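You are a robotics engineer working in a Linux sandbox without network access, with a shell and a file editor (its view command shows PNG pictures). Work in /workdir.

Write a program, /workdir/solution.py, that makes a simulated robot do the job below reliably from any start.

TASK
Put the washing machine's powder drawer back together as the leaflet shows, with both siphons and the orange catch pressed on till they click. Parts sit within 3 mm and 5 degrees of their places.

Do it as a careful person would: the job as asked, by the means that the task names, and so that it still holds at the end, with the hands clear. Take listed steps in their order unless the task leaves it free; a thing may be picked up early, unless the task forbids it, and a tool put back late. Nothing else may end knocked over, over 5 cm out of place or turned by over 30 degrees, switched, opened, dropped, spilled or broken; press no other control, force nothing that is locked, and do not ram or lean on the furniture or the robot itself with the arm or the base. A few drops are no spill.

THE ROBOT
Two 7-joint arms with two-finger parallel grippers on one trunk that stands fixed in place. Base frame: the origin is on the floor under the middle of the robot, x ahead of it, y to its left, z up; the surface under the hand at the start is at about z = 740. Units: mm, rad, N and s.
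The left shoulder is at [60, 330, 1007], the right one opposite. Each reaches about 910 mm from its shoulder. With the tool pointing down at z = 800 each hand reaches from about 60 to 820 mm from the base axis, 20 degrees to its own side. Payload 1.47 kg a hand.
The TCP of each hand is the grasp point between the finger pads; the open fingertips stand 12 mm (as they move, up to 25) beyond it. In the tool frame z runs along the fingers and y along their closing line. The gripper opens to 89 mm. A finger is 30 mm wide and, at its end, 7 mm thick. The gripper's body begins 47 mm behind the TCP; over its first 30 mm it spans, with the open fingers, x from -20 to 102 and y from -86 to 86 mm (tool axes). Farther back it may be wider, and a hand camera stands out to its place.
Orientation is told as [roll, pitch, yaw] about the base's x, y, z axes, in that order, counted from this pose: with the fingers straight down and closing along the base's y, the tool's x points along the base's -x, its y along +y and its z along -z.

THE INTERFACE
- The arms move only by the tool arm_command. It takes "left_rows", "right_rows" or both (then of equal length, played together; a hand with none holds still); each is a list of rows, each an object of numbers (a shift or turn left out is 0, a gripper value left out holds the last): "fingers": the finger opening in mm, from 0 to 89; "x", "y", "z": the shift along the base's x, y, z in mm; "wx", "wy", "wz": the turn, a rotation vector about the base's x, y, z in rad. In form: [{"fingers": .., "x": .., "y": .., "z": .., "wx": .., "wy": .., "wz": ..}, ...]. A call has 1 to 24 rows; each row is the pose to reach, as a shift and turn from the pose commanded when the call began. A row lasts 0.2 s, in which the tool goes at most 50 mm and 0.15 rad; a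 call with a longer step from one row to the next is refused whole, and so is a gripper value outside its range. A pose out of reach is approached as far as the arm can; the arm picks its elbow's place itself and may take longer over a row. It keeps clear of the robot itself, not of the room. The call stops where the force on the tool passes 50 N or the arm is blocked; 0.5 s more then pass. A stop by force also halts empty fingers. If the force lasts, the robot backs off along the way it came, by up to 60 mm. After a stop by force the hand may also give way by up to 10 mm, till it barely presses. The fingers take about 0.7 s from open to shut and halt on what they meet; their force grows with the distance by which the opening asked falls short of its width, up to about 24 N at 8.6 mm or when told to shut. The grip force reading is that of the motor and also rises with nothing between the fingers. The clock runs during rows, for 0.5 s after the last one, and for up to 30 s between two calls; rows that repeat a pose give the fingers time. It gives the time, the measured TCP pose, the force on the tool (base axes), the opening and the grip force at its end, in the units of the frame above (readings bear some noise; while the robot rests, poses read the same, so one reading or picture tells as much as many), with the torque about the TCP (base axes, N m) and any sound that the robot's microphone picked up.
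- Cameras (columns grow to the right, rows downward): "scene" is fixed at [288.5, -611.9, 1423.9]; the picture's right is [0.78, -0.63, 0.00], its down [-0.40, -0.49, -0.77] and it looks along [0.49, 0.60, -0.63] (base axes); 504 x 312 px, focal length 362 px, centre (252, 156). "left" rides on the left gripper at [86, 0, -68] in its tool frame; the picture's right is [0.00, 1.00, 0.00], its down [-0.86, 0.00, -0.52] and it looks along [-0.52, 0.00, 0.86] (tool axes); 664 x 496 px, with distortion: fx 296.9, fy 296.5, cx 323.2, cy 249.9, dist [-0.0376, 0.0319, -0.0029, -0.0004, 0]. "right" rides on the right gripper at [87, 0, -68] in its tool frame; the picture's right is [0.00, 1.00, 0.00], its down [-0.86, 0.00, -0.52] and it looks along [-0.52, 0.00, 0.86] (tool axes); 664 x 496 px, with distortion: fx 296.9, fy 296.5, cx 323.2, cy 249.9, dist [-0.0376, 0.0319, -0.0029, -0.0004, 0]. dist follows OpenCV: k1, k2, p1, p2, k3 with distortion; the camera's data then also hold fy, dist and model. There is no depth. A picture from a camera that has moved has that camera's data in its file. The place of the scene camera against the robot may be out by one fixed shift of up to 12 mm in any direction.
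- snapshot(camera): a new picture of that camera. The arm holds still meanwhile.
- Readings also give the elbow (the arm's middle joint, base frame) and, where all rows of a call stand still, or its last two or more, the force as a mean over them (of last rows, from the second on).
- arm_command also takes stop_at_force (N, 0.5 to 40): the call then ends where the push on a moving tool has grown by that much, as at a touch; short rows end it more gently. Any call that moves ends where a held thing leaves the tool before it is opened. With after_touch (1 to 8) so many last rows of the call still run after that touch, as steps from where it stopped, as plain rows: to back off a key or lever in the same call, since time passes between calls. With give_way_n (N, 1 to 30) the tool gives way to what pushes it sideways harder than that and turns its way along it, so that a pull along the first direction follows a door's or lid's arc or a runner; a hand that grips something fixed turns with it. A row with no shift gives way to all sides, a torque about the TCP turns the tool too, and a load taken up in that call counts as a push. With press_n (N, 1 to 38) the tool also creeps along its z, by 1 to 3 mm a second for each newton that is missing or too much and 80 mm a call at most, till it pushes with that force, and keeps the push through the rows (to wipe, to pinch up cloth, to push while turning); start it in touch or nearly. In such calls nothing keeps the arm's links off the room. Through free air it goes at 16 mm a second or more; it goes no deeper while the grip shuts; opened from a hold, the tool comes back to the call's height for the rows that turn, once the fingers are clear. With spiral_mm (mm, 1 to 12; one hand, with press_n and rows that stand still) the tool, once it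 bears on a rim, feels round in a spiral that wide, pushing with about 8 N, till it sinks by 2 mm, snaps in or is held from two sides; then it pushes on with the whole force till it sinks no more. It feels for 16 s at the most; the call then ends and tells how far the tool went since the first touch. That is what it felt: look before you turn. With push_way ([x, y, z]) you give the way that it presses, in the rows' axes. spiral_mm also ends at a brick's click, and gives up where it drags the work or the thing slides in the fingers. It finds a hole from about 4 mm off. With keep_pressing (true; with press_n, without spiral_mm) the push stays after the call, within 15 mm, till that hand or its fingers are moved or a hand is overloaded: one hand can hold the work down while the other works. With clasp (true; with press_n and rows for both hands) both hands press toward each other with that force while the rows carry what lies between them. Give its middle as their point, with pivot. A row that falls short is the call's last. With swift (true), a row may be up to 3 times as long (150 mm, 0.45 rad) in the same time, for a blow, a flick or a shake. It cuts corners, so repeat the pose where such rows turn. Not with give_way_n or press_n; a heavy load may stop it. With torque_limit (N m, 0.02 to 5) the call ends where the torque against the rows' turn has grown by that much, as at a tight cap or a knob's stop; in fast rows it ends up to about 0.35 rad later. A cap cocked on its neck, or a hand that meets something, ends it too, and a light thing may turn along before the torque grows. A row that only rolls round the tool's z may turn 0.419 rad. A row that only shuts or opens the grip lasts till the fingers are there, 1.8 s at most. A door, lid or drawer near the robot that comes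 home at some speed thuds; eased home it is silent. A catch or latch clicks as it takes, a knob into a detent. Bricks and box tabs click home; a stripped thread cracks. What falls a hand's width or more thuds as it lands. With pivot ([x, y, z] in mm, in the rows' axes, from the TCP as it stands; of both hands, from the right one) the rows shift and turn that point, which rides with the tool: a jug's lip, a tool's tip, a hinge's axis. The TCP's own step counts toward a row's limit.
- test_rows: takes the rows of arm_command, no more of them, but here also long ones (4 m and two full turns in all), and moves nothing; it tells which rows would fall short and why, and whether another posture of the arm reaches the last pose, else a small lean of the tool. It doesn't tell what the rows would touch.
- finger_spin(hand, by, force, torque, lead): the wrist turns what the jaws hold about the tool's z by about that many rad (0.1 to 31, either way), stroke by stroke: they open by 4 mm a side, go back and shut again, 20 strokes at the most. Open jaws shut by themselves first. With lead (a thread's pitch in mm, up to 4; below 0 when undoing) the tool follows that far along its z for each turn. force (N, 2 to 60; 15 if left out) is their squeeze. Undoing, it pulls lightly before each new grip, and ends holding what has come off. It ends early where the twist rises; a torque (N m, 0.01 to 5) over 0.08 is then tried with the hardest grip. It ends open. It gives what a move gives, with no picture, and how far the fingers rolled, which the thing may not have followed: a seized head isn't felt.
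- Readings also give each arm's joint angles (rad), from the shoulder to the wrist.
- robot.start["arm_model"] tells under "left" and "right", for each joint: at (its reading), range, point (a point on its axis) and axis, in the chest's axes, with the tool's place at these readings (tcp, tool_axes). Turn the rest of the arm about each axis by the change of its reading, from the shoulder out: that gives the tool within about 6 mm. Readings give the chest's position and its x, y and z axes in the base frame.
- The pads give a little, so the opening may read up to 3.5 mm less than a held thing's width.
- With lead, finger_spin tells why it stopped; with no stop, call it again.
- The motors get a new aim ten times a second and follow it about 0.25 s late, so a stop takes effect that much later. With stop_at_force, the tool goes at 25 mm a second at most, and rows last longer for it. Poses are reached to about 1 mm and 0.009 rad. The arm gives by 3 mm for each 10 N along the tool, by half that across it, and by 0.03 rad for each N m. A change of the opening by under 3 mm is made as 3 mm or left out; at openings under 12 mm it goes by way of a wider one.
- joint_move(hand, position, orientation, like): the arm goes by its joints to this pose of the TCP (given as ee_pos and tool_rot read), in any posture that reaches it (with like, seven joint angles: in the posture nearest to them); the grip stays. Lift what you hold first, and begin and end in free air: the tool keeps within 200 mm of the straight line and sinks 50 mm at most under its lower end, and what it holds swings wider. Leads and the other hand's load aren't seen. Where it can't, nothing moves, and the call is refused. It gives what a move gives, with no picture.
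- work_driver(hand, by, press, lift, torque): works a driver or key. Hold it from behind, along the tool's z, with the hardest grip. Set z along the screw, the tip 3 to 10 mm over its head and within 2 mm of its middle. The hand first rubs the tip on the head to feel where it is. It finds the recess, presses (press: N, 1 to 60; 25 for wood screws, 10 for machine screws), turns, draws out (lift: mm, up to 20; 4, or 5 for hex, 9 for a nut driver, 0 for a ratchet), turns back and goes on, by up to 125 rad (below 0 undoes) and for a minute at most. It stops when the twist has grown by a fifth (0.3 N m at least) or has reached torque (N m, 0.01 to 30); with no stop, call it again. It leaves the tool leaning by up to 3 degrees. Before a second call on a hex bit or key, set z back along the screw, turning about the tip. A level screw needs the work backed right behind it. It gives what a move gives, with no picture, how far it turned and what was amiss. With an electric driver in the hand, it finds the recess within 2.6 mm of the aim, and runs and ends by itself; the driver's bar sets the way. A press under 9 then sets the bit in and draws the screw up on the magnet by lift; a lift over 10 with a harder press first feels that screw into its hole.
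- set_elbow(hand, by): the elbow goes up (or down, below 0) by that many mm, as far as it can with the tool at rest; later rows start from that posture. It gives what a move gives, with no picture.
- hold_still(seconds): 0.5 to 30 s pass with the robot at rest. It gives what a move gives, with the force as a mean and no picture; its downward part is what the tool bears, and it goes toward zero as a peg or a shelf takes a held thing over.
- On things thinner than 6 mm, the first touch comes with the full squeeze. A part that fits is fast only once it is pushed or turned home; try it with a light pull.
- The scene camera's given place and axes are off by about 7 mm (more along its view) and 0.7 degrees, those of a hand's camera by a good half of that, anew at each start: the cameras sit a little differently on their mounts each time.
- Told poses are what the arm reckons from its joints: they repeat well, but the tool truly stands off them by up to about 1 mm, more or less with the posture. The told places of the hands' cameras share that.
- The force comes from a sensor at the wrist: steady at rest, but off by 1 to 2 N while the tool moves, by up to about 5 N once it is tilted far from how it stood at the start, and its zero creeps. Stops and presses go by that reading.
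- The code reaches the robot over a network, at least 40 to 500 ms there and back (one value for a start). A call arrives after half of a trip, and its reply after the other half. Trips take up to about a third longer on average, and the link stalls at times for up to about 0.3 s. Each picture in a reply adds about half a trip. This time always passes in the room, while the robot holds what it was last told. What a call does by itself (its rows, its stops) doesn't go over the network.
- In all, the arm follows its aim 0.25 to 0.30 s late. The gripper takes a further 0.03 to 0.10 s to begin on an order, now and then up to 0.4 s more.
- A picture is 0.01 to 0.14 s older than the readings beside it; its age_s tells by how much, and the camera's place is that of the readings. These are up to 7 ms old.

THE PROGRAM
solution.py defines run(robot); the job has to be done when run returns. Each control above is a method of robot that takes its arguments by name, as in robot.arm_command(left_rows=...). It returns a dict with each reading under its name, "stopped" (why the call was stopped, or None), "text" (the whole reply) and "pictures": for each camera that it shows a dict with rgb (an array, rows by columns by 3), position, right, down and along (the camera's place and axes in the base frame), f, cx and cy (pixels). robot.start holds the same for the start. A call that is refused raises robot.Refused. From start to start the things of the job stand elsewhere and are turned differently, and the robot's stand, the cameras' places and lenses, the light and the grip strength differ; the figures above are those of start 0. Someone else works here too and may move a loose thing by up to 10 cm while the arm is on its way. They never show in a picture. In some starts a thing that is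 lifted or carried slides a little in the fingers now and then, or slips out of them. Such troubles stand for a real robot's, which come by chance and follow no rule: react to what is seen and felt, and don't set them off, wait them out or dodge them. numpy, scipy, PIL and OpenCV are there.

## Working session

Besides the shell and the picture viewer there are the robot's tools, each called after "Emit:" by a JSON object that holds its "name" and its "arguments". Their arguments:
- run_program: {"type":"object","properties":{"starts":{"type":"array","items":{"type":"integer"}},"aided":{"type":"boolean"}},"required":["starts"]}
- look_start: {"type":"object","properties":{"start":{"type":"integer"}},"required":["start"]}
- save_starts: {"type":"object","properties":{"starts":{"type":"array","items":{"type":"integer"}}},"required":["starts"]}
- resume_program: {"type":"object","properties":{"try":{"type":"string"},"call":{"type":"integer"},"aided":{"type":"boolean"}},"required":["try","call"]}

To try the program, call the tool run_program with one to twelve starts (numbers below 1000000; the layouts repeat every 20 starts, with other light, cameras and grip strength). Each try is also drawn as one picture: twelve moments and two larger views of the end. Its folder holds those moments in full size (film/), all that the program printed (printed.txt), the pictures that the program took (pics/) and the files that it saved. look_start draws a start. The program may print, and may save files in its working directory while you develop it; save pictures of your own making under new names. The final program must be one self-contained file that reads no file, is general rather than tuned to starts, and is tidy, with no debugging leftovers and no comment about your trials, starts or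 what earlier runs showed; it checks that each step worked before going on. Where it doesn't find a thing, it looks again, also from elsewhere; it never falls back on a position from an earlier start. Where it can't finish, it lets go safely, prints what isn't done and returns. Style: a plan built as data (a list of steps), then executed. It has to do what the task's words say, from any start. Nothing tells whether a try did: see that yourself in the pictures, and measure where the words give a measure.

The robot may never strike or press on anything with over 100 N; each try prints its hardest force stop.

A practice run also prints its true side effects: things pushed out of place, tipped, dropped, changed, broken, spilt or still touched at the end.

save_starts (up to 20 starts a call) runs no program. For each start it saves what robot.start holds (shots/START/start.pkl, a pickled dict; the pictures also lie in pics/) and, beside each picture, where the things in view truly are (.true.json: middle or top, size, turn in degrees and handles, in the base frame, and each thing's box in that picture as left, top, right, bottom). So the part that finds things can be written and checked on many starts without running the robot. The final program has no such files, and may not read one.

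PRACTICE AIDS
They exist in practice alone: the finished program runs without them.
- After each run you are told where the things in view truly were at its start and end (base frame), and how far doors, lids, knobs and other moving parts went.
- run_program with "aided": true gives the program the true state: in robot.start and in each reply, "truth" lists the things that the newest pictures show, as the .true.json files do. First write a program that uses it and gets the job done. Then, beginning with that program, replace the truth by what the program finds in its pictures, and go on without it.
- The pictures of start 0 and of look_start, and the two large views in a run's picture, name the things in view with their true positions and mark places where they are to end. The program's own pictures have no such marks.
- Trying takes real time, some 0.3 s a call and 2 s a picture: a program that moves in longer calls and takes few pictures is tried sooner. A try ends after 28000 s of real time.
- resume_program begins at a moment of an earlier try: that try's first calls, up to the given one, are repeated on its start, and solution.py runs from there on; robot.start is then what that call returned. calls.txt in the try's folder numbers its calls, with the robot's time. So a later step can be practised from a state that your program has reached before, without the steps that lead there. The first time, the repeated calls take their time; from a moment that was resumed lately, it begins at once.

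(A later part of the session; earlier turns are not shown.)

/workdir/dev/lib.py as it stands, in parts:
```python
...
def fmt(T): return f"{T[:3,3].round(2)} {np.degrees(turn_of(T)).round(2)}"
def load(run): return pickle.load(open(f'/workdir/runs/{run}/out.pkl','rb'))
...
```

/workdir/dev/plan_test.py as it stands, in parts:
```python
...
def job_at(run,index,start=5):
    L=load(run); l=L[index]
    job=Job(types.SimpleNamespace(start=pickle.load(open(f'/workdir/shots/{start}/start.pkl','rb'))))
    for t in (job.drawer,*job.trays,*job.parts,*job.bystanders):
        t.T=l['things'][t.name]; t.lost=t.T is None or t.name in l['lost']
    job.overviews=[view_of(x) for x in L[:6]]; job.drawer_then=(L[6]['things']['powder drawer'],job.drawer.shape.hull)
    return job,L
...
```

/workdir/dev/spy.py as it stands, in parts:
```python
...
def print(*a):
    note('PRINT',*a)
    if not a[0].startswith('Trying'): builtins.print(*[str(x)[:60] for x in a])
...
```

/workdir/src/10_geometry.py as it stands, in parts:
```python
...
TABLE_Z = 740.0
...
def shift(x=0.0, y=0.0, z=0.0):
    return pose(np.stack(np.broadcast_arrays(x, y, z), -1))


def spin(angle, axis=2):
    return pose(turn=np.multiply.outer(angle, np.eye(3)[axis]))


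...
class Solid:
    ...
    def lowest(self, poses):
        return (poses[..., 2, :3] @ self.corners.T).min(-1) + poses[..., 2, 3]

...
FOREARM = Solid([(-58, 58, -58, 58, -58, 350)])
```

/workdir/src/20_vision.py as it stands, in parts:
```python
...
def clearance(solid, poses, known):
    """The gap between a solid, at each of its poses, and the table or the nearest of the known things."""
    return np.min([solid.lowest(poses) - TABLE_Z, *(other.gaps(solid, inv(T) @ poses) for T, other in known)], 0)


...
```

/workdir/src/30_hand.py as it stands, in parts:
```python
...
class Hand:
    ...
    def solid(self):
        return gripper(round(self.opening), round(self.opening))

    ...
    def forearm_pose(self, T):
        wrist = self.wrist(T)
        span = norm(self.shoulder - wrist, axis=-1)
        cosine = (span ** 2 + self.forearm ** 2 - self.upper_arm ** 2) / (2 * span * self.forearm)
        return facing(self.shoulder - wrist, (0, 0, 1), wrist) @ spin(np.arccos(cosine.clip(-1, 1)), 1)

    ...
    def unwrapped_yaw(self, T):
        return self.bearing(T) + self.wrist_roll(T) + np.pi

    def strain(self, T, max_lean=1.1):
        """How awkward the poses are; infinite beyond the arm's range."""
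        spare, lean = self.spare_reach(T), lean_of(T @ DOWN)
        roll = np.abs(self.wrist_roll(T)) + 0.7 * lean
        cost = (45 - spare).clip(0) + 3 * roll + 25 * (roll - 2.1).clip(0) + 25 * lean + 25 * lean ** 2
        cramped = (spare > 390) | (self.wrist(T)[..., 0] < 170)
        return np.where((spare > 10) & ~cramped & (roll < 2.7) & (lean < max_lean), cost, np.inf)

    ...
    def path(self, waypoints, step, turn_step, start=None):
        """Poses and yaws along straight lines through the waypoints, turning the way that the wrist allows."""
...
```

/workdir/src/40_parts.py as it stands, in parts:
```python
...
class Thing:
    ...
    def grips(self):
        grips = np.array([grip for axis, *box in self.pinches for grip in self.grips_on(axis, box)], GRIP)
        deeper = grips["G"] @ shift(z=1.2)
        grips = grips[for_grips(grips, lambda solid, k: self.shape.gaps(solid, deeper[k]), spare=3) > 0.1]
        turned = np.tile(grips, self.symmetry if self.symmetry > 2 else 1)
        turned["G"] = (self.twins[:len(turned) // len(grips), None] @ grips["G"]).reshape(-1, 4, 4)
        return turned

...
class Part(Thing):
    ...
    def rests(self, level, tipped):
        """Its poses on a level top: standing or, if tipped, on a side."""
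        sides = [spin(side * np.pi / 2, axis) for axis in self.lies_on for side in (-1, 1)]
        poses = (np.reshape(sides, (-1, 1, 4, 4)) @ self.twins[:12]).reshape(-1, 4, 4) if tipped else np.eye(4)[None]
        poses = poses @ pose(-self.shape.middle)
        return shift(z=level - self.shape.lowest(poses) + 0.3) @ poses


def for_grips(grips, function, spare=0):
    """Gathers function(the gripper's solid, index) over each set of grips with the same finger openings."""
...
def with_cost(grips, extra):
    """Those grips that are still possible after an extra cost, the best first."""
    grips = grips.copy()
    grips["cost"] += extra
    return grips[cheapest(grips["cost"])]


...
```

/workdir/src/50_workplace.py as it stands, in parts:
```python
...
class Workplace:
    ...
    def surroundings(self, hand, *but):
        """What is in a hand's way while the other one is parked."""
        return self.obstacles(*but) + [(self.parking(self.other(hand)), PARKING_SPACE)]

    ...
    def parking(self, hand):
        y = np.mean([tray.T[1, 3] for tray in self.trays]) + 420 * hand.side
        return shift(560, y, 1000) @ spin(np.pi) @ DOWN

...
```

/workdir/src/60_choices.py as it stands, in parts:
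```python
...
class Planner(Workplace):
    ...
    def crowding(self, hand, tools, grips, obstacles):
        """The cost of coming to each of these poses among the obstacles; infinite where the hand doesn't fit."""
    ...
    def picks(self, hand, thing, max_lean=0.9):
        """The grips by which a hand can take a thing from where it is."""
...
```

```bash
cd /workdir && cat dev/spy.py; cat dev/drop.py; cat dev/lib.py; cat dev/plan_test.py; ls dev
```

```text
# ================================================================ DEV ONLY
import pickle, time, traceback, builtins
WRIST=246.9,75.8; LIMIT=900; LOG=[]; LF=open('log.txt','w'); DEPTH=[0]; S=type('S',(),dict(job=None,robot=None,truth={}))
def note(*a): builtins.print('  '*DEPTH[0]+' '.join(str(x) for x in a),file=LF,flush=True)
def print(*a):
    note('PRINT',*a)
    if not a[0].startswith('Trying'): builtins.print(*[str(x)[:60] for x in a])
def fmt(T): return f"{T[:3,3].round(1)} {np.degrees(turn_of(T)).round(1)}"
class Spy:
    def __init__(s,r): s.r=r; s.start=r.start; s.Refused=r.Refused; s.n=0; s.last=r.start; s.t=0
    def __getattr__(s,k):
        def f(**kw):
            if s.n>LIMIT: raise KeyError('too long')
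            s.n+=1; was=s.last; s.last=r=getattr(s.r,k)(**kw); s.t=r.get('t',s.t)
            for t in r.get('truth') or []: S.truth[t['name']]=t
            for x in r['text'].split('\n'):
                if x.startswith('heard') or 'stopped' in x and 'as was asked' not in x or 'out of reach' in x or 'short' in x or 'spiral_mm' in kw and not x.startswith(('left_','right_','chest','t:','left joints','right joints')): note('!!',s.n,x[:170])
            if k=='joint_move' and s.n>20: note('!! unfold',kw['hand'],np.round(was[kw['hand']+'_joint angles'],1),np.round(r[kw['hand']+'_joint angles'],1))
            return r
        return f
def name_of(x):
    if isinstance(x,(Thing,Hand)): return x.name
    if isinstance(x,Way): return f"<{x.action} {x.cost:.0f} {name_of(x.grip)} at {x.target[:3,3].round()}"+(f" next {name_of(x.next_grip)}" if x.next_grip is not None else '')+">"
    if isinstance(x,np.void): return f"grip(w{x['width']:.0f}/{x['opening']:.0f} tip{apply(x['G'],(0,0,tip_depth(x['width']))).round()} z{x['G'][:3,2].round(2)} c{x['cost']:.0f})"
    if isinstance(x,(int,float,bool,np.bool_)): return str(x)
    if isinstance(x,Sighting): return f"{x.score:.2f}/{x.count}"
    return '.'
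def where(t):
    if t.T is None: return '-'
    r=S.truth.get({'blue tray':'blue parts tray','teal tray':'teal parts tray','tub':'small washing tub','leaflet':'drawer leaflet'}.get(t.name,t.name)); s=f"{t.centre.round().astype(int)} lean {np.degrees(lean_of(t.T)):.0f} yaw {np.degrees(yaw_of(t.T)):.0f}"
    return s+(f" | err {(t.centre-r['centre']).round().astype(int)} {r['tilt']} {r['yaw']:.0f}" if r else '')
def trace(cls,name,after=None,before=True):
    old=getattr(cls,name)
    def new(self,*a,**k):
        if before: note(f"{name}({', '.join(name_of(x) for x in a)}) #{S.robot.n}",*[np.round(x.read('joint angles')[:3],1) for x in a if isinstance(x,Hand)])
        DEPTH[0]+=before
        try: r=old(self,*a,**k)
        finally: DEPTH[0]-=before
        if after: after(self,r,*a)
        return r
    setattr(cls,name,new)
for n in 'survey stage install examine put_aside set_down hand_over insert press take withdraw inspect drag'.split():
    if hasattr(Job,n): trace(Job,n)
trace(Job,'calibrate',lambda s,r,h:note('  mount',fmt(h.mount_error),'drawer',fmt(s.drawer.T)),False)
def quiet(r,t):
    if not r or 'update' not in [f.name for f in traceback.extract_stack()]: return False
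    q=S.truth.get(t.name); return q is None or norm((t.centre-q['centre'])[:2])<3
trace(Job,'accept',lambda s,r,t,g,*a:quiet(r,t) or note('accept' if r else 'REJECT',t.name,name_of(g),where(t)),False)
trace(Job,'berth',lambda s,r:note('berth',fmt(r)),False)
trace(Job,'in_place',lambda s,r,p:norm(p.centre-apply(s.goal(p),p.shape.middle))<25 and note('in_place',r,fmt(shift(*-p.shape.middle)@inv(s.goal(p))@p.T@pose(p.shape.middle))),False)
trace(Job,'lower',lambda s,r,h,p,t:note('lower',r,fmt(inv(s.goal(p))@p.T)),False)
trace(Job,'route',lambda s,r,h,*a:r is None and note('NO ROUTE',h.name,fmt(a[-1]@DOWN)),False)
def _fd(old):
    def new(s,v,k):
        T=s.drawer.T; r=old(s,v,k); note('drawer by',v.hand.name,name_of(r),fmt(inv(T)@r.T)); return r
    return new
Job.follow_drawer=_fd(Job.follow_drawer)
def _rg(old):
    def new(s,h,vs):
        G=h.grip['G'].copy(); S.fits=[]; r=old(s,h,vs); F=shift(z=tip_depth(h.opening)-6); note('regauge',r,S.fits[:1],max(S.fits),fmt(inv(F)@inv(h.grip['G'])@G@F)); return r
    return new
Job.regauge=_rg(Job.regauge); S.fits=[]
_fit=fit
def fit(*a,**k):
    r=_fit(*a,**k); S.fits.append(name_of(r)); return r
def _look(s,v,h):
    LOG.append(dict(tag=' '.join(f.name for f in traceback.extract_stack() if f.name not in('new','<module>'))[-70:],hand=h.name,pic=S.robot.last['pictures'][h.name],tool=h.T.copy(),mount_error=h.mount_error.copy(),screens=[(T,x.lo,x.hi) for T,x in v.screens],truth=S.robot.last.get('truth'),
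        things={t.name:t.T for t in [s.drawer,*s.trays,*s.parts,*s.bystanders]},lost=[t.name for t in s.things if t.lost],fitted=[p.name for p in s.parts if p.fitted],call=S.robot.n))
trace(Job,'look',_look,False)
_run=run
def run(robot):
    np.set_printoptions(suppress=True,linewidth=200); S.robot=Spy(robot)
    if robot.start['t']>1:
        for h in ('left','right'): robot.start['pictures'][h]=robot.snapshot(camera=h)['pictures'][h]
        def init(self,r,n,old=Hand.__init__): old(self,r,n); self.wrist_back,self.wrist_aside=WRIST
        Hand.__init__=init
    try: _run(S.robot)
    except Exception as e: note(traceback.format_exc()); builtins.print('CRASH',repr(e)[:100])
    try:
        S.robot.n=0; S.robot.snapshot(camera='scene'); q=S.truth.get('powder drawer')
        if q:
            D=shift(*q['centre'][:2],740)@spin(np.radians(q['yaw']))@shift(-4.15)
            note('FINAL',*[f"{p.name[-6:]}:{(apply(inv(D),S.truth[p.name]['centre'])-p.place-p.shape.middle).round().astype(int)}t{S.truth[p.name]['tilt']}" for p in make_parts(None,None) if p.name in S.truth])
    finally: note('END t',S.robot.t,'cpu',time.process_time(),'pics',len(LOG)); pickle.dump(LOG,open('out.pkl','wb'))


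# ================================================================ DEV ONLY: drops on purpose, to practise recovery
DROPPED={}; CHANCE=0.6
_command=Hand.command
def command(self,rows,**o):
    if not hasattr(S,'rng'): S.rng=np.random.default_rng(int(S.robot.start['pictures']['scene']['rgb'].sum()))
    p=self.load; names=[f.name for f in traceback.extract_stack()]
    if isinstance(p,Part) and 'travel' in names and 'insert' in names and 'gauge' not in names and len(rows)>6 and p.name not in DROPPED:
        far=[k for k,r in enumerate(rows[:-1]) if np.hypot(r['x'],r['y'])>15]
        if far and S.rng.random()<CHANCE:
            DROPPED[p.name]=1; k=int(S.rng.choice(far)); rows=[dict(r) for r in rows[:k+3]]; rows[max(k-1,0)]['fingers']=min(self.opening+12,89)
            note('DROP',p.name,'row',k); _command(self,rows,**o); r=_command(self,[{'fingers':0.}]); r['text']+=' the held thing left the tool'; r['stopped']='dropped'; return r
    return _command(self,rows,**o)
Hand.command=command
_carry_out=carry_out
def carry_out(job,step):
    if step.name.startswith('fit'):
        step.attempts=5; S.robot.n0=S.robot.n
        if not _carry_out(job,step):
            print('FAILED',step.name)
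            try: job.withdraw()
            except Trouble: pass
        return True
    return _carry_out(job,step)
import pickle,sys,numpy as np,cv2,types,time,glob,json
src=''.join(open(f).read() for f in sorted(glob.glob('/workdir/src/[1-7]*.py')))
exec(src)
np.set_printoptions(suppress=True,precision=2,linewidth=160)
def fmt(T): return f"{T[:3,3].round(2)} {np.degrees(turn_of(T)).round(2)}"
def load(run): return pickle.load(open(f'/workdir/runs/{run}/out.pkl','rb'))
def view_of(l,mount=None):
    v=View(l['pic'],types.SimpleNamespace(mount_error=l['mount_error'] if mount is None else mount,name=l['hand']) if l['hand'] else None)
    v.screens=[(s[0],Solid(np.stack([s[1],s[2]],-1))) for s in l['screens']]; v.tool=l['tool']; return v
def truth_of(l,name):
    r=next((t for t in l['truth'] if t['name']==name),None)
    if r is None: return None
    T=shift(*r['centre'][:2],r['foot_top_z'][0])@spin(np.radians(r['yaw']))
    return T@shift(-4.15) if name=='powder drawer' else T
def overlay(v,items,scale=2,crop=None,gain=1):
    im=cv2.resize(np.clip(v.image*float(gain),0,255).astype(np.uint8),None,fx=scale,fy=scale,interpolation=cv2.INTER_CUBIC); allp=[]
    for shape,T,col,screens in items:
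        uv=(v.outline(shape,T,screens)[0]+.5)*scale-.5; allp.append(uv)
        for p in uv: cv2.circle(im,(int(p[0]*16),int(p[1]*16)),10,col,-1,cv2.LINE_AA,4)
    if crop=='auto':
        P=np.vstack(allp); a=np.maximum(P.min(0)-20,0).astype(int); b=(P.max(0)+20).astype(int); im=im[a[1]:b[1],a[0]:b[0]]
    elif crop: im=im[crop[1]*scale:crop[3]*scale,crop[0]*scale:crop[2]*scale]
    return im
def sheet(ims,path,cols=2):
    h=max(i.shape[0] for i in ims); w=max(i.shape[1] for i in ims); W=np.zeros((h*((len(ims)+cols-1)//cols),w*cols,3),np.uint8)
    for k,i in enumerate(ims): W[k//cols*h:k//cols*h+i.shape[0],k%cols*w:k%cols*w+i.shape[1]]=i
    cv2.imwrite(path,W[...,::-1])
def zoom(v,c,r,n=300,items=(),gamma=.7):
    C=apply(inv(v.camera),[c]); u=v.pixels(C)[0]; s=r*v.focal/C[0,2]; k=n/(2*s)
    im=cv2.warpAffine(v.image,np.array([[k,0,n/2-k*u[0]],[0,k,n/2-k*u[1]]]),(n,n),flags=cv2.INTER_CUBIC).clip(0,255); im=(255*(im/255.)**gamma).astype(np.uint8)
    for shape,T,col in items:
        for p in (v.outline(shape,T)[0]-u)*k+n/2: cv2.circle(im,(int(p[0]*16),int(p[1]*16)),10,col,-1,cv2.LINE_AA,4)
    return im
OLD=['010_start2','010_start3','010_start4','011_start20','011_start21','011_start25','011_start26','011_start27','011_start28','011_start29','011_start30']
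from lib import *
import sys
def job_at(run,index,start=5):
    L=load(run); l=L[index]
    job=Job(types.SimpleNamespace(start=pickle.load(open(f'/workdir/shots/{start}/start.pkl','rb'))))
    for t in (job.drawer,*job.trays,*job.parts,*job.bystanders):
        t.T=l['things'][t.name]; t.lost=t.T is None or t.name in l['lost']
    job.overviews=[view_of(x) for x in L[:6]]; job.drawer_then=(L[6]['things']['powder drawer'],job.drawer.shape.hull)
    return job,L
if __name__=='__main__':
    run=sys.argv[1]; rng=np.random.default_rng(int(sys.argv[2])); inside=len(sys.argv)>3
    L=load(run); i=next(k for k,l in enumerate(L) if 'install' in l['tag'] or 'examine' in l['tag']); job,L=job_at(run,i)
    for P in job.parts:
        res=[]; t0=time.time(); home=P.centre if P.T is not None else P.tray.centre
        n=0
        if inside and P.shape.radius>30: job.count_in(P); continue
        while n<8:
            if inside: at=apply(job.drawer.T,(rng.uniform(-120,120),rng.uniform(-60,60),2.5))
            else:
                at=home+(job.drawer.centre-home)*rng.uniform(0,.8)+rng.normal(size=3)*40; at[2]=TRAY_Z if any(t.covers(at[None])[0] for t in job.trays) else TABLE_Z
            flip=spin(np.pi,0)@pose(-P.shape.middle); flip=shift(z=at[2]+.3-P.shape.lowest(flip))@flip
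            R=np.concatenate([P.rests(at[2],True) if P.lies_on else flip[None]])
            T=R[rng.integers(len(R))]
            if (P.clicks and rng.random()<.25): T=flip
            T=shift(*at[:2])@spin(rng.uniform(0,6.28))@T
            if clearance(P.shape,T[None],job.known(P))[0]<0.05:
                if inside and P.shape.radius>45 or time.time()-t0>120: n+=.02
                continue
            n+=1; P.T=T; P.lost=False; best=None; cnt=0
            for h in job.hands:
                g=job.picks(h,P); cnt+=len(g); w=job.ways(h,P,g)
                if w and (best is None or w[0].cost<best.cost): best=w[0]
            if not cnt:
                h=min(job.hands,key=lambda h:norm(h.shoulder-P.centre)); P.T=job.loosening(h,P)@P.T; cnt=f'0>{len(job.picks(h,P))}'
            res.append(f"{np.degrees(lean_of(T)):.0f}:"+(f"{best.action[:4]}{best.cost:.0f}" if best else f"NONE({cnt})"))
        print(P.name,*res,f'{(time.time()-t0)/8:.0f}s',flush=True); job.count_in(P)
base.py
brief.sh
drop.py
drops.sh
e1.py
e2.py
e3.py
e4.py
exp2.py
fing.py
fitgeo.py
g1.py
g2.py
g3.py
insp.py
job1.py
lane_scan.py
lib.py
loose_test.py
p112.py
p112b.py
p112c.py
peek.py
peek2.py
peek3.py
pfit.py
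plan_test.py
rg_catch.py
rg_catch2.py
rg_eval.py
rg_test.py
rg_test2.py
spy.py
sub.py
t1.py
t10.py
t11.py
t12.py
t13.py
t14.py
t15.py
t16.py
t17.py
t18.py
t19.py
t2.py
t20.py
t3.py
t4.py
t5.py
t6.py
t7.py
t8.py
t9.py
view.py
vis.py
```

```bash
cd /workdir/dev && cat > p208.py <<'EOF'
from plan_test import *
run='029_start128'
L=load(run); i=next(k for k,l in enumerate(L) if 'install' in l['tag'] or 'examine' in l['tag']); job,L=job_at(run,i,8)
for t in (job.drawer,*job.trays,*job.bystanders): print(t.name,t.lost,fmt(t.T))
P=job.parts[0]
for h in job.hands: h.T=job.parking(h); h.yaw=h.unwrapped_yaw(h.T)
for yaw in (-155,-65):
    P.T=shift(522,-22)@spin(np.radians(yaw))@P.rests(TABLE_Z,True)[0]; P.lost=False
    for h in job.hands:
        tools=P.T@P.grips['G']
        clear = for_grips(P.grips, lambda solid, k: solid.lowest(tools[k])) > TABLE_Z + 0.3
        g=with_cost(P.grips[clear],h.strain(tools[clear],0.9)); tools=P.T@g['G']
        print(h.name,'clear',clear.sum(),'strain ok',len(g),'picks',len(job.picks(h,P)))
        for (T,s),name in zip(job.surroundings(h,P),[t.name for t in job.things if not t.lost and t is not P]+[t.name for t in job.bystanders if not t.lost]+['park']):
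            fa=clearance(FOREARM,h.forearm_pose(tools),[(T,s)])-10
            c=job.crowding(h,tools,g,[(T,s)])
            if np.isinf(c).any(): print('   ',name,'forearm ok',(fa>0.3).sum(),'all ok',np.isfinite(c).sum(), 'best forearm gap',fa.max().round())
EOF
python3 p208.py
```

```text
powder drawer False [633.24  -1.77 740.  ] [ 0.    0.   91.03]
blue tray False [ 636.39 -319.47  740.  ] [ 0.    0.   91.03]
teal tray False [647.98 308.35 740.  ] [ 0.    0.   94.32]
leaflet False [481.23   0.95 740.  ] [-20.74 -21.75  90.85]
tub False [367.19 424.43 740.  ] [  0.    0.  -89.6]
left clear 114 strain ok 78 picks 0
    powder drawer forearm ok 78 all ok 39 best forearm gap 135.0
    leaflet forearm ok 8 all ok 4 best forearm gap 2.0
right clear 114 strain ok 66 picks 0
    powder drawer forearm ok 66 all ok 30 best forearm gap 136.0
    leaflet forearm ok 0 all ok 0 best forearm gap -13.0
    park forearm ok 66 all ok 64 best forearm gap 194.0
left clear 114 strain ok 84 picks 0
    powder drawer forearm ok 84 all ok 28 best forearm gap 139.0
    leaflet forearm ok 0 all ok 0 best forearm gap -0.0
right clear 114 strain ok 78 picks 0
    powder drawer forearm ok 78 all ok 22 best forearm gap 146.0
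    leaflet forearm ok 0 all ok 0 best forearm gap -5.0
    park forearm ok 78 all ok 74 best forearm gap 195.0
```

```bash
cd /workdir && cat src/20_vision.py
```

```text
# ---------------------------------------------------------------- pictures

# Each colour is a stretch in the plane of log(red / green) and log(blue / green).
# The last one lies between two others and takes no pixels from them.
COLOURS = {
    "wood": ((0.09, -0.15), (0.2, -0.3)), "grey": ((0.0, -0.03), (-0.07, 0.1)),
    "pale blue": ((-0.2, 0.19), (-0.26, 0.23)), "teal": ((-0.27, 0.03), (-1.0, 0.05)),
    "blue": ((-0.1, 0.29), (-1.2, 0.85)), "green": ((-0.25, -0.17), (-1.6, -1.1)),
    "purple": ((0.07, 0.22), (0.5, 0.95)), "orange": ((0.35, -0.45), (0.75, -1.3)),
    "yellow": ((0.12, -0.55), (0.3, -1.6)), "paper": ((-0.03, 0.04), (0.06, -0.09)),
}


class View:
    """One picture, rid of its lens's distortion, with what may hide things in it."""

    def __init__(self, picture, hand):
        self.hand, self.screens, self.told = hand, [], np.eye(4)
        self.told[:3] = np.transpose([picture[key] for key in ("right", "down", "along", "position")])
        self.told = pose(self.told[:3, 3], turn_of(self.told))
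        self.focal, self.centre = picture["f"], np.array([picture["cx"], picture["cy"]])
        self.size = np.array(picture["rgb"].shape[1::-1])
        lens, pinhole = (np.array([[self.focal, 0, self.centre[0]], [0, fy, self.centre[1]], [0, 0, 1.0]])
                         for fy in (picture.get("fy", self.focal), self.focal))
        maps = cv2.initUndistortRectifyMap(lens, np.array(picture.get("dist", np.zeros(5)), float), None, pinhole,
                                           tuple(self.size), cv2.CV_32FC1)
        self.image = cv2.GaussianBlur(sample(picture["rgb"].astype(np.float32), np.dstack(maps)), (0, 0), 0.6).clip(0, 255)

    @property
    def camera(self):
        return self.told @ self.hand.mount_error

    def pixels(self, C):
        """Projects points given in the camera's frame."""
        return C[..., :2] / np.maximum(C[..., 2:], 1.0) * self.focal + self.centre

    def inside(self, uv):
        return ((uv > 6) & (uv < self.size - 7)).all(-1)

    def cells(self, uv):
        """Row and column of the nearest pixel."""
        return tuple((uv[..., k] + 0.5).clip(0, self.size[k] - 1).astype(int) for k in (1, 0))

    def at(self, image, points):
        """An image's values where points of the base frame appear in it."""
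        return image[self.cells(self.pixels(apply(inv(self.camera), points)))]

    def shows(self, points, screens=()):
        """Which points of the base frame lie in the picture with nothing before them."""
        camera = self.camera
        shown = self.inside(self.pixels(apply(inv(camera), points)))
        for T, solid in (*self.screens, *screens):
            back = inv(T)
            shown[shown] = ~solid.hides(apply(back, camera[:3, 3]), apply(back, points[shown]))
        return shown

    @cached_property
    def masks(self):
        """For each of COLOURS, the pixels nearest to it, with the light's tint taken from the wooden top."""
        logs = np.log(self.image + 4)
        chroma = logs[..., ::2] - logs[..., 1:2]
        wood = (np.abs(chroma - (0.14, -0.22)) < 0.11).all(2) & (self.image[..., 1] > 90)
        chroma -= (np.median(chroma[wood], 0) if wood.mean() > 0.03 else np.array([0.14, -0.22])) - (0.105, -0.17)
        distances = []
        for a, b in np.array(list(COLOURS.values()), np.float32):
            t = ((chroma - a) @ (b - a) / ((b - a) @ (b - a))).clip(0, 1)
            distances.append(norm(chroma - a - t[..., None] * (b - a), axis=2))
        return dict(zip(COLOURS, distances <= np.min(distances[:-1], 0)))

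    def mask(self, thing):
        """The pixels in any of a thing's colours."""
        return np.any([self.masks[piece.colour] for piece in (thing, *thing.pieces)], 0)

    @cached_property
    def contours(self):
        """The edge pixels, and which of eight directions each one faces."""
        soft = cv2.GaussianBlur(255 * (self.image / 255) ** 0.7, (0, 0), 0.6)
        dx, dy = cv2.Sobel(soft, -1, 1, 0), cv2.Sobel(soft, -1, 0, 1)
        angle = np.arctan2(2 * (dx * dy).sum(2), (dx * dx - dy * dy).sum(2)) / 2
        return cv2.Canny(soft.astype(np.uint8), 14, 28, L2gradient=True) > 0, angle * 8 / np.pi % 8

    def slopes(self, uv, normal, span):
        """How sharply the colour changes at every half pixel along each normal, span pixels to either side."""
        line = uv[:, None] + np.arange(-span - 1, span + 1.1, 0.5)[:, None] * normal[:, None]
        aside = normal[:, None, ::-1] * (1.2, -1.2)
        colours = sum(sample(self.image, line + k * aside) for k in (-1, 0, 1)) / 3
        return norm(colours[:, 2:] - colours[:, :-2], axis=2)

    def edge_terms(self, C, along):
        """For edge points in the camera's frame: pixel, normal, pixels per mm across it, foreshortening."""
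        depth = np.maximum(C[..., 2:], 1.0)
        xy = C[..., :2] / depth
        tangent = along[..., :2] - xy * along[..., 2:]
        length = norm(tangent, axis=-1, keepdims=True) + 1e-9
        normal = tangent[..., ::-1] / length * np.array([1, -1], C.dtype)
        gain = np.concatenate([normal, -(normal * xy).sum(-1, keepdims=True)], -1) * self.focal / depth
        return self.pixels(C), normal, gain, length[..., 0]

    def outline(self, shape, T, screens=()):
        """Pixel, normal, pixels per mm and place in the camera's frame of the shape's edge points that show."""
        M = inv(self.camera) @ T
        index = shape.visible(inv(M)[:3, 3])
        index = index[self.shows(apply(T, shape.lifted[index]), screens)]
        C = apply(M, shape.points[index])
        *terms, length = self.edge_terms(C, shape.along[index] @ M[:3, :3].T)
        return [term[length > 0.25] for term in (*terms, C)]


def sample(image, uv):
    uv = uv.astype(np.float32)
    return cv2.remap(image, uv[..., 0], uv[..., 1], cv2.INTER_CUBIC, borderMode=cv2.BORDER_REPLICATE)


# ---------------------------------------------------------------- fitting a shape near a known pose


def twist_rows(gain, points):
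    return np.concatenate([gain, np.cross(points, gain)], -1)


class Edges:
    """The pictures' edges about a shape's outline, and how a small move along and about frame shifts it."""

    def __init__(self, shape, T, views, frame, span, screens):
        slopes, by_shape, by_camera = [np.zeros((0, 4 * span + 3))], [np.zeros((0, 6))], [np.zeros((0, 6))]
        for view in views:
            uv, normal, gain, C = view.outline(shape, T, screens)
            if len(uv):
                K = inv(frame) @ view.camera
                slopes.append(view.slopes(uv, normal, span))
                by_shape.append(twist_rows(gain @ K[:3, :3].T, apply(K, C)))
                by_camera.append(-twist_rows(gain, C))
        slope, self.by_shape, self.by_camera = np.vstack(slopes), np.vstack(by_shape), np.vstack(by_camera)
        before, at, after = slope[:, :-2], slope[:, 1:-1], slope[:, 2:]
        self.span, self.count, self.sharpness = span, len(slope), at * ((at > before) & (at >= after))
        between = (self.sharpness > 0) * 0.25 * (before - after) / np.minimum(before - 2 * at + after, -1e-6)
        self.offsets = np.arange(-span, span + 0.1, 0.5) + between
        self.weights = np.clip((self.sharpness - 2) / 7, 0, 1)

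    def search(self, slack):
        """The move within slack that lays most of the outline on edges, by a swarm that draws together."""
        rng = np.random.default_rng(0)
        rows = rng.permutation(self.count)[:400]
        J, marks = (self.by_shape[rows] * slack).astype(np.float32), np.sqrt(self.weights[rows]).astype(np.float32)
        swarm, stiff = rng.normal(size=(6000, 6)) * rng.uniform(0.2, 1.3, (6000, 1)), J.T @ J / len(J)
        wide = np.pad(marks, ((0, 0), (13, 13)))
        for blur in (2.5, 2, 1.5, 1.2, 1, 0.8, 0.7):
            bell = np.exp(-0.5 * (np.arange(-12, 13) / 2 / blur) ** 2)
            merit = np.max([b * wide[:, k:k + marks.shape[1] + 2] for k, b in enumerate(bell)], 0)
            cells = np.clip(2 * (swarm.astype(np.float32) @ J.T + self.span) + 1.5, 0, merit.shape[1] - 1).astype(int)
            score = merit[np.arange(len(J)), cells].mean(1) - 0.006 * (swarm ** 2).sum(1)
            best = swarm[np.argsort(-score)[:60]]
            stir = rng.multivariate_normal(np.zeros(6), inv(stiff * 2 / blur ** 2 + 4 * np.eye(6)), 1500)
            swarm = np.vstack([best, np.repeat(best, 25, axis=0) + stir])
        return best[0] * slack

    def solve(self, J, reach, slack, strain):
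        """A least-squares step onto the nearest edges, against the springs of slack, and its score."""
        merit = np.minimum(self.sharpness, 25) * np.exp(-0.5 * (self.offsets / reach) ** 2)
        nearest = np.arange(self.count), merit.argmax(1)
        offset, weight = self.offsets[nearest], self.weights[nearest] * (merit[nearest] > 0.3)
        step = robust_step(J, offset, weight, reach, slack, strain)
        return step, float(np.mean(np.sqrt(weight) * np.exp(-0.5 * ((offset - J @ step) / 0.6) ** 2)))


def robust_step(J, offset, weight, reach, slack, strain):
    springs, step = np.diag(np.asarray(slack, float) ** -2), np.zeros(J.shape[1])
    for _ in range(3):
        w = weight / (1 + ((offset - J @ step) / (0.45 * reach)) ** 2)
        step = np.linalg.solve(J.T @ (J * w[:, None]) + springs, J.T @ (w * offset) - springs @ strain)
    return step


def moved(T, frame, step):
    return frame @ pose(step[:3], step[3:]) @ inv(frame) @ T


@dataclass
class Sighting:
    T: np.ndarray
    score: float = 0.0  # the share of the outline that lies on edges
    count: int = 0      # how many points of the outline show


def fit(shape, T, views, slack, screens=(), frame=None, search=True):
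    """Moves a shape onto the pictures' edges, as far along and about the axes of frame as slack allows."""
    frame, strain = shift(*apply(T, shape.middle)) if frame is None else frame, np.zeros(6)
    for reach in (None, 1.5, 1.2, 1, 0.8)[0 if search else 1:]:
        edges = Edges(shape, T, views, frame, 6 if reach else 45, screens)
        if edges.count < 20:
            return Sighting(T)
        step, score = edges.solve(edges.by_shape, reach, slack, strain) if reach else (edges.search(slack), 0.0)
        T, strain = moved(T, frame, step), strain + step
    return Sighting(T, score, edges.count)


def calibrate(hand, shape, T, views, screens):
    """Finds how the hand's camera truly sits on its mount, from several views of one standing shape."""
    slack, strain = (4, 4, 4, 0.01, 0.01, 0.01, 20, 20, 0.002, 1e-4, 1e-4, 0.2), np.zeros(12)
    marks = (shape.middle + np.vstack([np.eye(3), -np.eye(3)]) * (100, 60, 25)).repeat(3, axis=0)
    gain = np.tile(np.diag([10.0, 10, 5]), (6, 1))
    seen = [(view, fit(shape, T, [view], (6, 6, 6, 0.01, 0.01, 0.03), screens)) for view in views]
    seen = [(view, apply(inv(view.camera) @ found.T, marks)) for view, found in seen if found.score > 0.45]
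    if len(seen) < 3:
        return Sighting(T)
    for reach in (None, None, None, 1.5, 1.2, 1, 0.8):
        if reach:
            edges = Edges(shape, T, views, T, 6, screens)
            step, score = edges.solve(np.hstack([edges.by_camera, edges.by_shape]), reach, slack, strain)
        else:
            placed = [inv(view.camera) @ T for view, _ in seen]
            J = np.block([[-twist_rows(gain, apply(M, marks)), twist_rows(gain @ M[:3, :3], marks)] for M in placed])
            offset = np.concatenate([(gain * (C - apply(M, marks))).sum(1) for (_, C), M in zip(seen, placed)])
            step = robust_step(J, offset, np.ones(len(J)), 25, slack, strain)
        T, strain = moved(T, T, step[6:]), strain + step
        hand.mount_error = hand.mount_error @ pose(step[:3], step[3:6])
    return Sighting(T, score, edges.count)


# ---------------------------------------------------------------- finding a thing anywhere in a region


class Clues:
    """What one picture offers for a thing, leaving out the edges of the things known."""

    def __init__(self, view, thing, known):
        self.view, self.back, self.mask = view, inv(view.camera), view.mask(thing)
        edges, bearing = view.contours
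        taken = np.zeros(edges.shape, np.uint8)
        for T, shape in known:
            uv, normal, gain, _ = view.outline(shape, T)
            run = normal[:, ::-1] * (1, -1) * norm(gain[:, :2], axis=1, keepdims=True) * np.median(shape.spacing) * 0.6
            cv2.polylines(taken, np.stack([uv - run, uv + run], 1).round().astype(np.int32), False, 1, 2)
        solid = cv2.morphologyEx(self.mask.astype(np.uint8), cv2.MORPH_OPEN, np.ones((2, 2)))
        edges = edges & (cv2.dilate(solid, np.ones((5, 5))) > 0) & (taken == 0)
        self.far = np.stack([cv2.distanceTransform(
            (~(edges & (np.abs((bearing - k + 4) % 8 - 4) < 1.1))).astype(np.uint8), cv2.DIST_L2, 5).clip(0, 99)
            for k in range(8)])

    def nearness(self, points, tolerance):
        """How near to an edge each point of the base frame appears, and whether it is in the picture."""
        C = apply(self.back, points)
        uv = self.view.pixels(C)
        far = self.far.min(0)[self.view.cells(uv)] * C[:, 2] / self.view.focal
        return np.exp(-0.5 * (far / tolerance) ** 2), self.view.inside(uv)

    def match(self, shape, poses, tolerance, pull):
        """For many poses at once: outline on edges, outline in view, filling in colour, filling in view, pull."""
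        view, M = self.view, (self.back @ poses).astype(np.float32)
        turn, at = M[:, :3, :3].transpose(0, 2, 1), M[:, None, :3, 3]
        index = shape.outlines[((-(turn @ M[:, :3, 3:])[..., 0] - shape.middle) @ DIRECTIONS.T).argmax(1)]
        C = shape.points.astype(np.float32)[index] @ turn + at
        uv, normal, gain, _ = view.edge_terms(C, shape.along.astype(np.float32)[index] @ turn)
        bearing = np.round(np.arctan2(normal[..., 1], normal[..., 0]) * 8 / np.pi).astype(int) % 8
        far, shown = self.far[(bearing, *view.cells(uv))], view.inside(uv)
        weight = shown / (1 + (far * C[..., 2] / view.focal / tolerance) ** 2)
        filling = view.pixels(shape.filling.astype(np.float32) @ turn + at)
        within = view.inside(filling)
        sums = [weight.sum(1), shown.sum(1), (self.mask[view.cells(filling)] & within).sum(1), within.sum(1)]
        if pull:
            behind, ahead = (self.far[(bearing, *view.cells(uv + k * normal))] for k in (-1.5, 1.5))
            middle = shape.middle @ turn + at[:, 0]
            J = twist_rows(gain @ self.back[:3, :3], (C - middle[:, None]) @ self.back[:3, :3])
            weighted = (J * weight[..., None] ** 2).transpose(0, 2, 1)
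            sums += [weighted @ J, weighted @ (far * np.clip((behind - ahead) / 2, -1, 1))[..., None]]
        return sums


def judge(clues, shape, poses, tolerance, slack=None):
    """Scores many poses; with slack, also pulls each one a step toward the edges."""
    chunks = np.array_split(poses, len(poses) // 3000 + 1)
    sums = [[sum(terms) for terms in zip(*(c.match(shape, chunk, tolerance, slack is not None) for c in clues))]
            for chunk in chunks]
    on_edges, outline, coloured, filling, *pull = (np.concatenate(terms) for terms in zip(*sums))
    score = on_edges / (outline + 20) * (0.3 + 0.7 * coloured / (filling + 1))
    if pull:
        step = np.linalg.solve(pull[0] + np.diag(np.asarray(slack, float) ** -2), pull[1])[..., 0]
        middle, poses = poses[:, :3, :3] @ shape.middle + poses[:, :3, 3], poses.copy()
        poses[:, :3, :3] = Rotation.from_rotvec(step[:, 3:]).as_matrix() @ poses[:, :3, :3]
        poses[:, :3, 3] = middle + step[:, :3] - poses[:, :3, :3] @ shape.middle
    return score, poses


def guesses(shape, clues, region, rests, count):
    """Random poses that put some edge of the shape where all pictures have one: on its rests, or else any."""
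    rng = np.random.default_rng(0)
    spots, weight = rng.uniform(*region, (200000, 3)), 1.0
    for clue in clues:
        near, shown = clue.nearness(spots, 2 + shape.radius / 20)
        weight = weight * np.where(shown, near + 0.01, 0.1)
    spots = spots[rng.choice(len(spots), count, p=weight / weight.sum())]
    if rests is None:
        poses, free = pose(turn=Rotation.from_quat(rng.normal(size=(count, 4))).as_rotvec()), slice(3)
    else:
        poses, free = spin(rng.uniform(0, 2 * np.pi, count)) @ rests[rng.integers(len(rests), size=count)], slice(2)
    touch = (poses[:, :3, :3] @ shape.points[rng.integers(len(shape.points), size=count), :, None])[..., 0]
    poses[:, free, 3] = (spots - touch)[:, free]
    return poses


def find(thing, views, region, known, rests, tumbled=False):
    """The likeliest pose of a thing in a region, among the known things: on one of its rests or, if tumbled, anyhow."""
    shape, clues = thing.shape, [Clues(view, thing, known) for view in views]
    poses, reach = guesses(shape, clues, region, rests, 20000), 2 + shape.radius / 8
    slack = (4, 4, 4, 0.2, 0.2, 0.2) if tumbled else (4, 4, 0.01, 1e-4, 1e-4, 0.1)
    if tumbled:
        poses = np.concatenate([poses, guesses(shape, clues, region, None, 60000)])
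    rounds = [(1.0, 2500), (1.0, 2000), (0.7, 1200), (0.7, 800), (0.5, 500), (0.5, 400), (0.3, 300), (0.2, 200)]
    for number, (share, keep) in enumerate(rounds):
        score, poses = judge(clues, shape, poses, max(reach * share, 1.2), slack if number else None)
        if tumbled and number > 2:
            score *= footing(shape, poses, known, 2 + reach * share)
        poses = poses[np.argsort(-score)[:keep]]
    finalists = []
    for T in poses:
        if len(finalists) < 4 and all(thing.apart(T, other) > 3 + shape.radius / 10 for other in finalists):
            finalists.append(T)
    finalists += [T for T in finalists[0] @ thing.mistaken_for if tumbled or abs(T[2, 2] - finalists[0][2, 2]) < 0.1]
    slack = (2, 2, 2, 0.04, 0.04, 0.04) if tumbled else (3, 3, 2, 0.005, 0.005, 0.04)
    return max((refit(thing, T, views, slack, known, tumbled) for T in finalists), key=evidence)


def clearance(solid, poses, known):
    """The gap between a solid, at each of its poses, and the table or the nearest of the known things."""
    return np.min([solid.lowest(poses) - TABLE_Z, *(other.gaps(solid, inv(T) @ poses) for T, other in known)], 0)


def footing(shape, poses, known, tolerance):
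    """Near 1 for the poses in which a shape rests on something, less where it floats or sinks in."""
    return 1 / (1 + (clearance(shape, poses, known) / (2 * tolerance)) ** 4)


def refit(thing, T, views, slack, known, tumbled=False, frame=None):
    """A fit, marked down where the colour is wrong or a tumbled thing couldn't lie so."""
    sighting = fit(thing.shape, T, views, slack, known, frame)
    filling, hits = apply(sighting.T, thing.shape.filling), []
    for view in views:
        shown = filling[view.shows(filling, known)]
        hits += list(view.at(view.mask(thing), shown))
    sighting.score *= min(1.0, 0.2 + 1.2 * np.mean(hits)) if hits else 0.5
    if tumbled:
        sighting.score *= footing(thing.shape, sighting.T[None], known, 3)[0]
    if thing.clicks:
        sighting.score *= 1 + 0.2 * socket_vote(sighting.T, views, known)
    return sighting


def socket_vote(T, views, known):
    """From -1 to 1: whether the underside has the dark middle of a socket, in the views that show it."""
    votes = []
    for view in views:
        ray = unit((T - view.camera)[:3, 3])
        across = np.multiply.outer((-7.5, -1.5, 1.5, 7.5), unit(np.cross(T[:3, 2], ray)))
        points = (apply(T, np.outer(np.arange(-1, 3.1, 0.5), (0, 0, 1)))[:, None] + across).reshape(-1, 3)
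        if T[:3, 2] @ ray > 0.25 and view.shows(points - 2 * T[:3, 2], known).all():
            light = view.at(view.image.max(2), points).reshape(-1, 4) + 1
            votes.append(np.tanh((0.76 - (light[:, 1:3].mean(1) / light[:, ::3].min(1)).min()) / 0.08))
    return np.mean(votes) if votes else 0.0


def evidence(sighting):
    return (sighting.score - 0.24) * (np.sqrt(sighting.count) if sighting.score > 0.24 else 1)
```

```bash
cd /workdir && python3 - <<'EOF'
import json,glob,os
for s in sorted(int(os.path.basename(d)) for d in glob.glob('shots/*') if os.path.basename(d).isdigit()):
    T={}
    for f in glob.glob(f'shots/{s}/pics/*.true.json'):
        j=json.load(open(f)); 
        for t in (j if isinstance(j,list) else j.get('things',[])): T[t['name']]=t
    def c(n): 
        t=T.get(n); 
        return '-' if not t else f"{[round(x) for x in t['centre'][:2]]} {t['yaw']:.0f}"
    print(s,'| drawer',c('powder drawer'),'| leaflet',c('drawer leaflet'),'| blue',c('blue parts tray'),'| teal',c('teal parts tray'),'| tub',c('small washing tub'))
EOF
```

```text
0 | drawer [674, 38] 172 | leaflet - | blue [720, 318] -93 | teal - | tub -
1 | drawer [580, -81] 17 | leaflet - | blue - | teal - | tub -
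2 | drawer [619, -84] -139 | leaflet - | blue [665, 220] -90 | teal - | tub -
3 | drawer [648, -11] 146 | leaflet - | blue [665, 329] -79 | teal - | tub -
4 | drawer [509, -16] -40 | leaflet - | blue [615, 270] -90 | teal - | tub -
5 | drawer [548, 52] -35 | leaflet - | blue [615, 370] -90 | teal - | tub -
6 | drawer [557, -83] -157 | leaflet - | blue [616, 221] -91 | teal [595, -390] -90 | tub -
7 | drawer [557, -30] 146 | leaflet - | blue [609, 273] -79 | teal [594, -335] -95 | tub -
8 | drawer [736, -2] 166 | leaflet [391, -11] 92 | blue [635, -320] 90 | teal - | tub -
9 | drawer [568, -19] 69 | leaflet - | blue [614, 336] -87 | teal [596, -311] -91 | tub -
10 | drawer [648, -152] 107 | leaflet - | blue [660, 164] -94 | teal - | tub -
11 | drawer [688, -44] -103 | leaflet - | blue - | teal - | tub -
12 | drawer [517, 27] 142 | leaflet - | blue [615, 320] -90 | teal [595, -290] -90 | tub -
13 | drawer [618, -173] -69 | leaflet - | blue - | teal [649, -465] -91 | tub -
14 | drawer [628, 30] -33 | leaflet - | blue [660, 329] -95 | teal - | tub -
15 | drawer [568, -16] 50 | leaflet - | blue - | teal [586, -338] -122 | tub -
16 | drawer [639, 15] 97 | leaflet - | blue [667, 328] -92 | teal [645, -290] -90 | tub -
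17 | drawer [522, -27] -39 | leaflet - | blue - | teal [595, -375] -93 | tub -
18 | drawer [521, 48] 92 | leaflet - | blue [615, 320] -90 | teal [595, -290] -90 | tub -
19 | drawer [525, -79] 154 | leaflet - | blue - | teal [599, -359] -88 | tub -
```

```bash
cd /workdir && ls runs/030_start208/film runs/030_start208/pics | head -40; python3 - <<'EOF'
import pickle,numpy as np
s=pickle.load(open('/workdir/shots/8/start.pkl','rb'))
np.set_printoptions(suppress=True,precision=2,linewidth=160)
for k,v in s['arm_model']['left'].items(): print(k,np.array(v))
EOF
```

```text
runs/030_start208/film:
00_0s.png
01_22s.png
02_61s.png
03_88s.png
04_113s.png
05_146s.png
06_187s.png
07_241s.png
08_294s.png
09_366s.png
10_432s.png
11_520s.png

runs/030_start208/pics:
000_left.json
000_left.png
000_right.json
000_right.png
000_scene.json
000_scene.png
006_left.json
006_left.png
008_left.json
008_left.png
011_left.json
011_left.png
016_right.json
016_right.png
018_right.json
018_right.png
021_right.json
021_right.png
026_left.json
026_left.png
036_left.json
036_left.png
040_left.json
040_left.png
044_left.json
at [ 0.81 -0.22 -0.13  2.01 -0.03  1.35 -2.45]
range [[-3.05  3.05]
 [-2.02  2.06]
 [-3.05  3.05]
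 [-0.05  3.16]
 [-3.05  3.05]
 [-1.66  3.11]
 [-3.05  3.05]]
point [[ 60.  330.    0. ]
 [ 60.  330.    0. ]
 [ 15.7 376.8 285.8]
 [ 55.4 344.5 297.3]
 [326.3 121.1 298.5]
 [326.3 121.1 298.5]
 [384.8  72.3 201.7]]
axis [[ 0.    0.   -1.  ]
 [ 0.73  0.69  0.  ]
 [ 0.15 -0.16 -0.98]
 [ 0.64  0.77 -0.03]
 [-0.75  0.63  0.22]
 [ 0.64  0.77  0.  ]
 [-0.    0.    1.  ]]
slides [False False False False False False False]
tcp [385.1  72.2  51.9]
tool_axes [[-1.  0. -0.]
 [ 0.  1. -0.]
 [ 0. -0. -1.]]
```

```bash
cd /workdir && sed -n 60,95p runs/030_start208/calls.txt | tr '\n' ';'; cat dev/sub.py; cat dev/loose_test.py
```

```text
60 145.9 s snapshot;61 159.3 s arm_command;62 161.6 s arm_command;63 161.7 s snapshot;64 166.2 s arm_command;65 166.3 s snapshot;66 170.4 s arm_command;67 174.5 s arm_command;68 174.6 s snapshot;69 187.1 s arm_command;70 189.5 s arm_command;71 189.6 s snapshot;72 194.1 s arm_command;73 194.2 s snapshot;74 201.1 s arm_command;75 201.1 s snapshot;76 204.3 s arm_command;77 205.4 s arm_command;78 207.4 s arm_command;79 208.3 s arm_command;80 212.2 s arm_command;81 214.2 s arm_command;82 216.7 s arm_command;83 216.8 s snapshot;84 221.4 s arm_command;85 221.5 s snapshot;86 225.5 s arm_command;87 229.2 s arm_command;88 229.3 s snapshot;89 236.7 s arm_command;90 236.7 s snapshot;91 241.2 s arm_command;92 241.3 s snapshot;93 244.7 s arm_command;94 244.7 s snapshot;95 253.2 s arm_command;import glob
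def sub(a,b,n=1):
    hits=[f for f in glob.glob('/workdir/src/*.py')+['/workdir/dev/spy.py'] if a in open(f).read()]
    assert len(hits)==1,(a,hits); s=open(hits[0]).read(); assert s.count(a)==n,(a,s.count(a)); open(hits[0],'w').write(s.replace(a,b))
from plan_test import *
job,L=job_at('026_start112',-3); rng=np.random.default_rng(1); D=job.drawer
for t in job.trays: t.lost=False
def trial(P,T):
    P.T=T; P.lost=False; out=[]; t=time.time()
    for k in range(3):
        n=sum(len(job.picks(h,P)) for h in job.hands); out.append(f"{apply(inv(D.T),P.centre)[:2].round()}:{n}")
        if n: break
        h=min(job.hands,key=lambda h:norm(h.shoulder-P.centre)); P.T=job.loosening(h,P)@P.T
    print(P.name,*out,f'{time.time()-t:.0f}s',flush=True)
job.count_in(job.parts[0]); g=job.parts[1]
for s in(1,-1):
  for x,y in((-91,-31.7),(-80,-31.7),(15,-31.7),(30,-31.7)): trial(g,D.T@shift(x,y,6.2)@spin(s*np.pi/2,1)@pose(-g.shape.middle))
for P in job.parts[1:6]: job.count_in(P)
c=job.parts[6]
for k in range(14):
    while True:
        x,y=rng.choice([-122,-36,-24,-11,62]),rng.choice([-62,-1,1,62]); R=np.concatenate([c.rests(3.8,True),c.rests(3.8,False)])
        T=D.T@shift(x+rng.uniform(-16,16),y+rng.uniform(-16,16))@spin(rng.uniform(0,6.3))@R[rng.integers(len(R))]
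        if clearance(c.shape,T[None],job.known(c))[0]>0 and D.covers(apply(T,[c.shape.middle]),-10)[0]: break
    trial(c,T)
```

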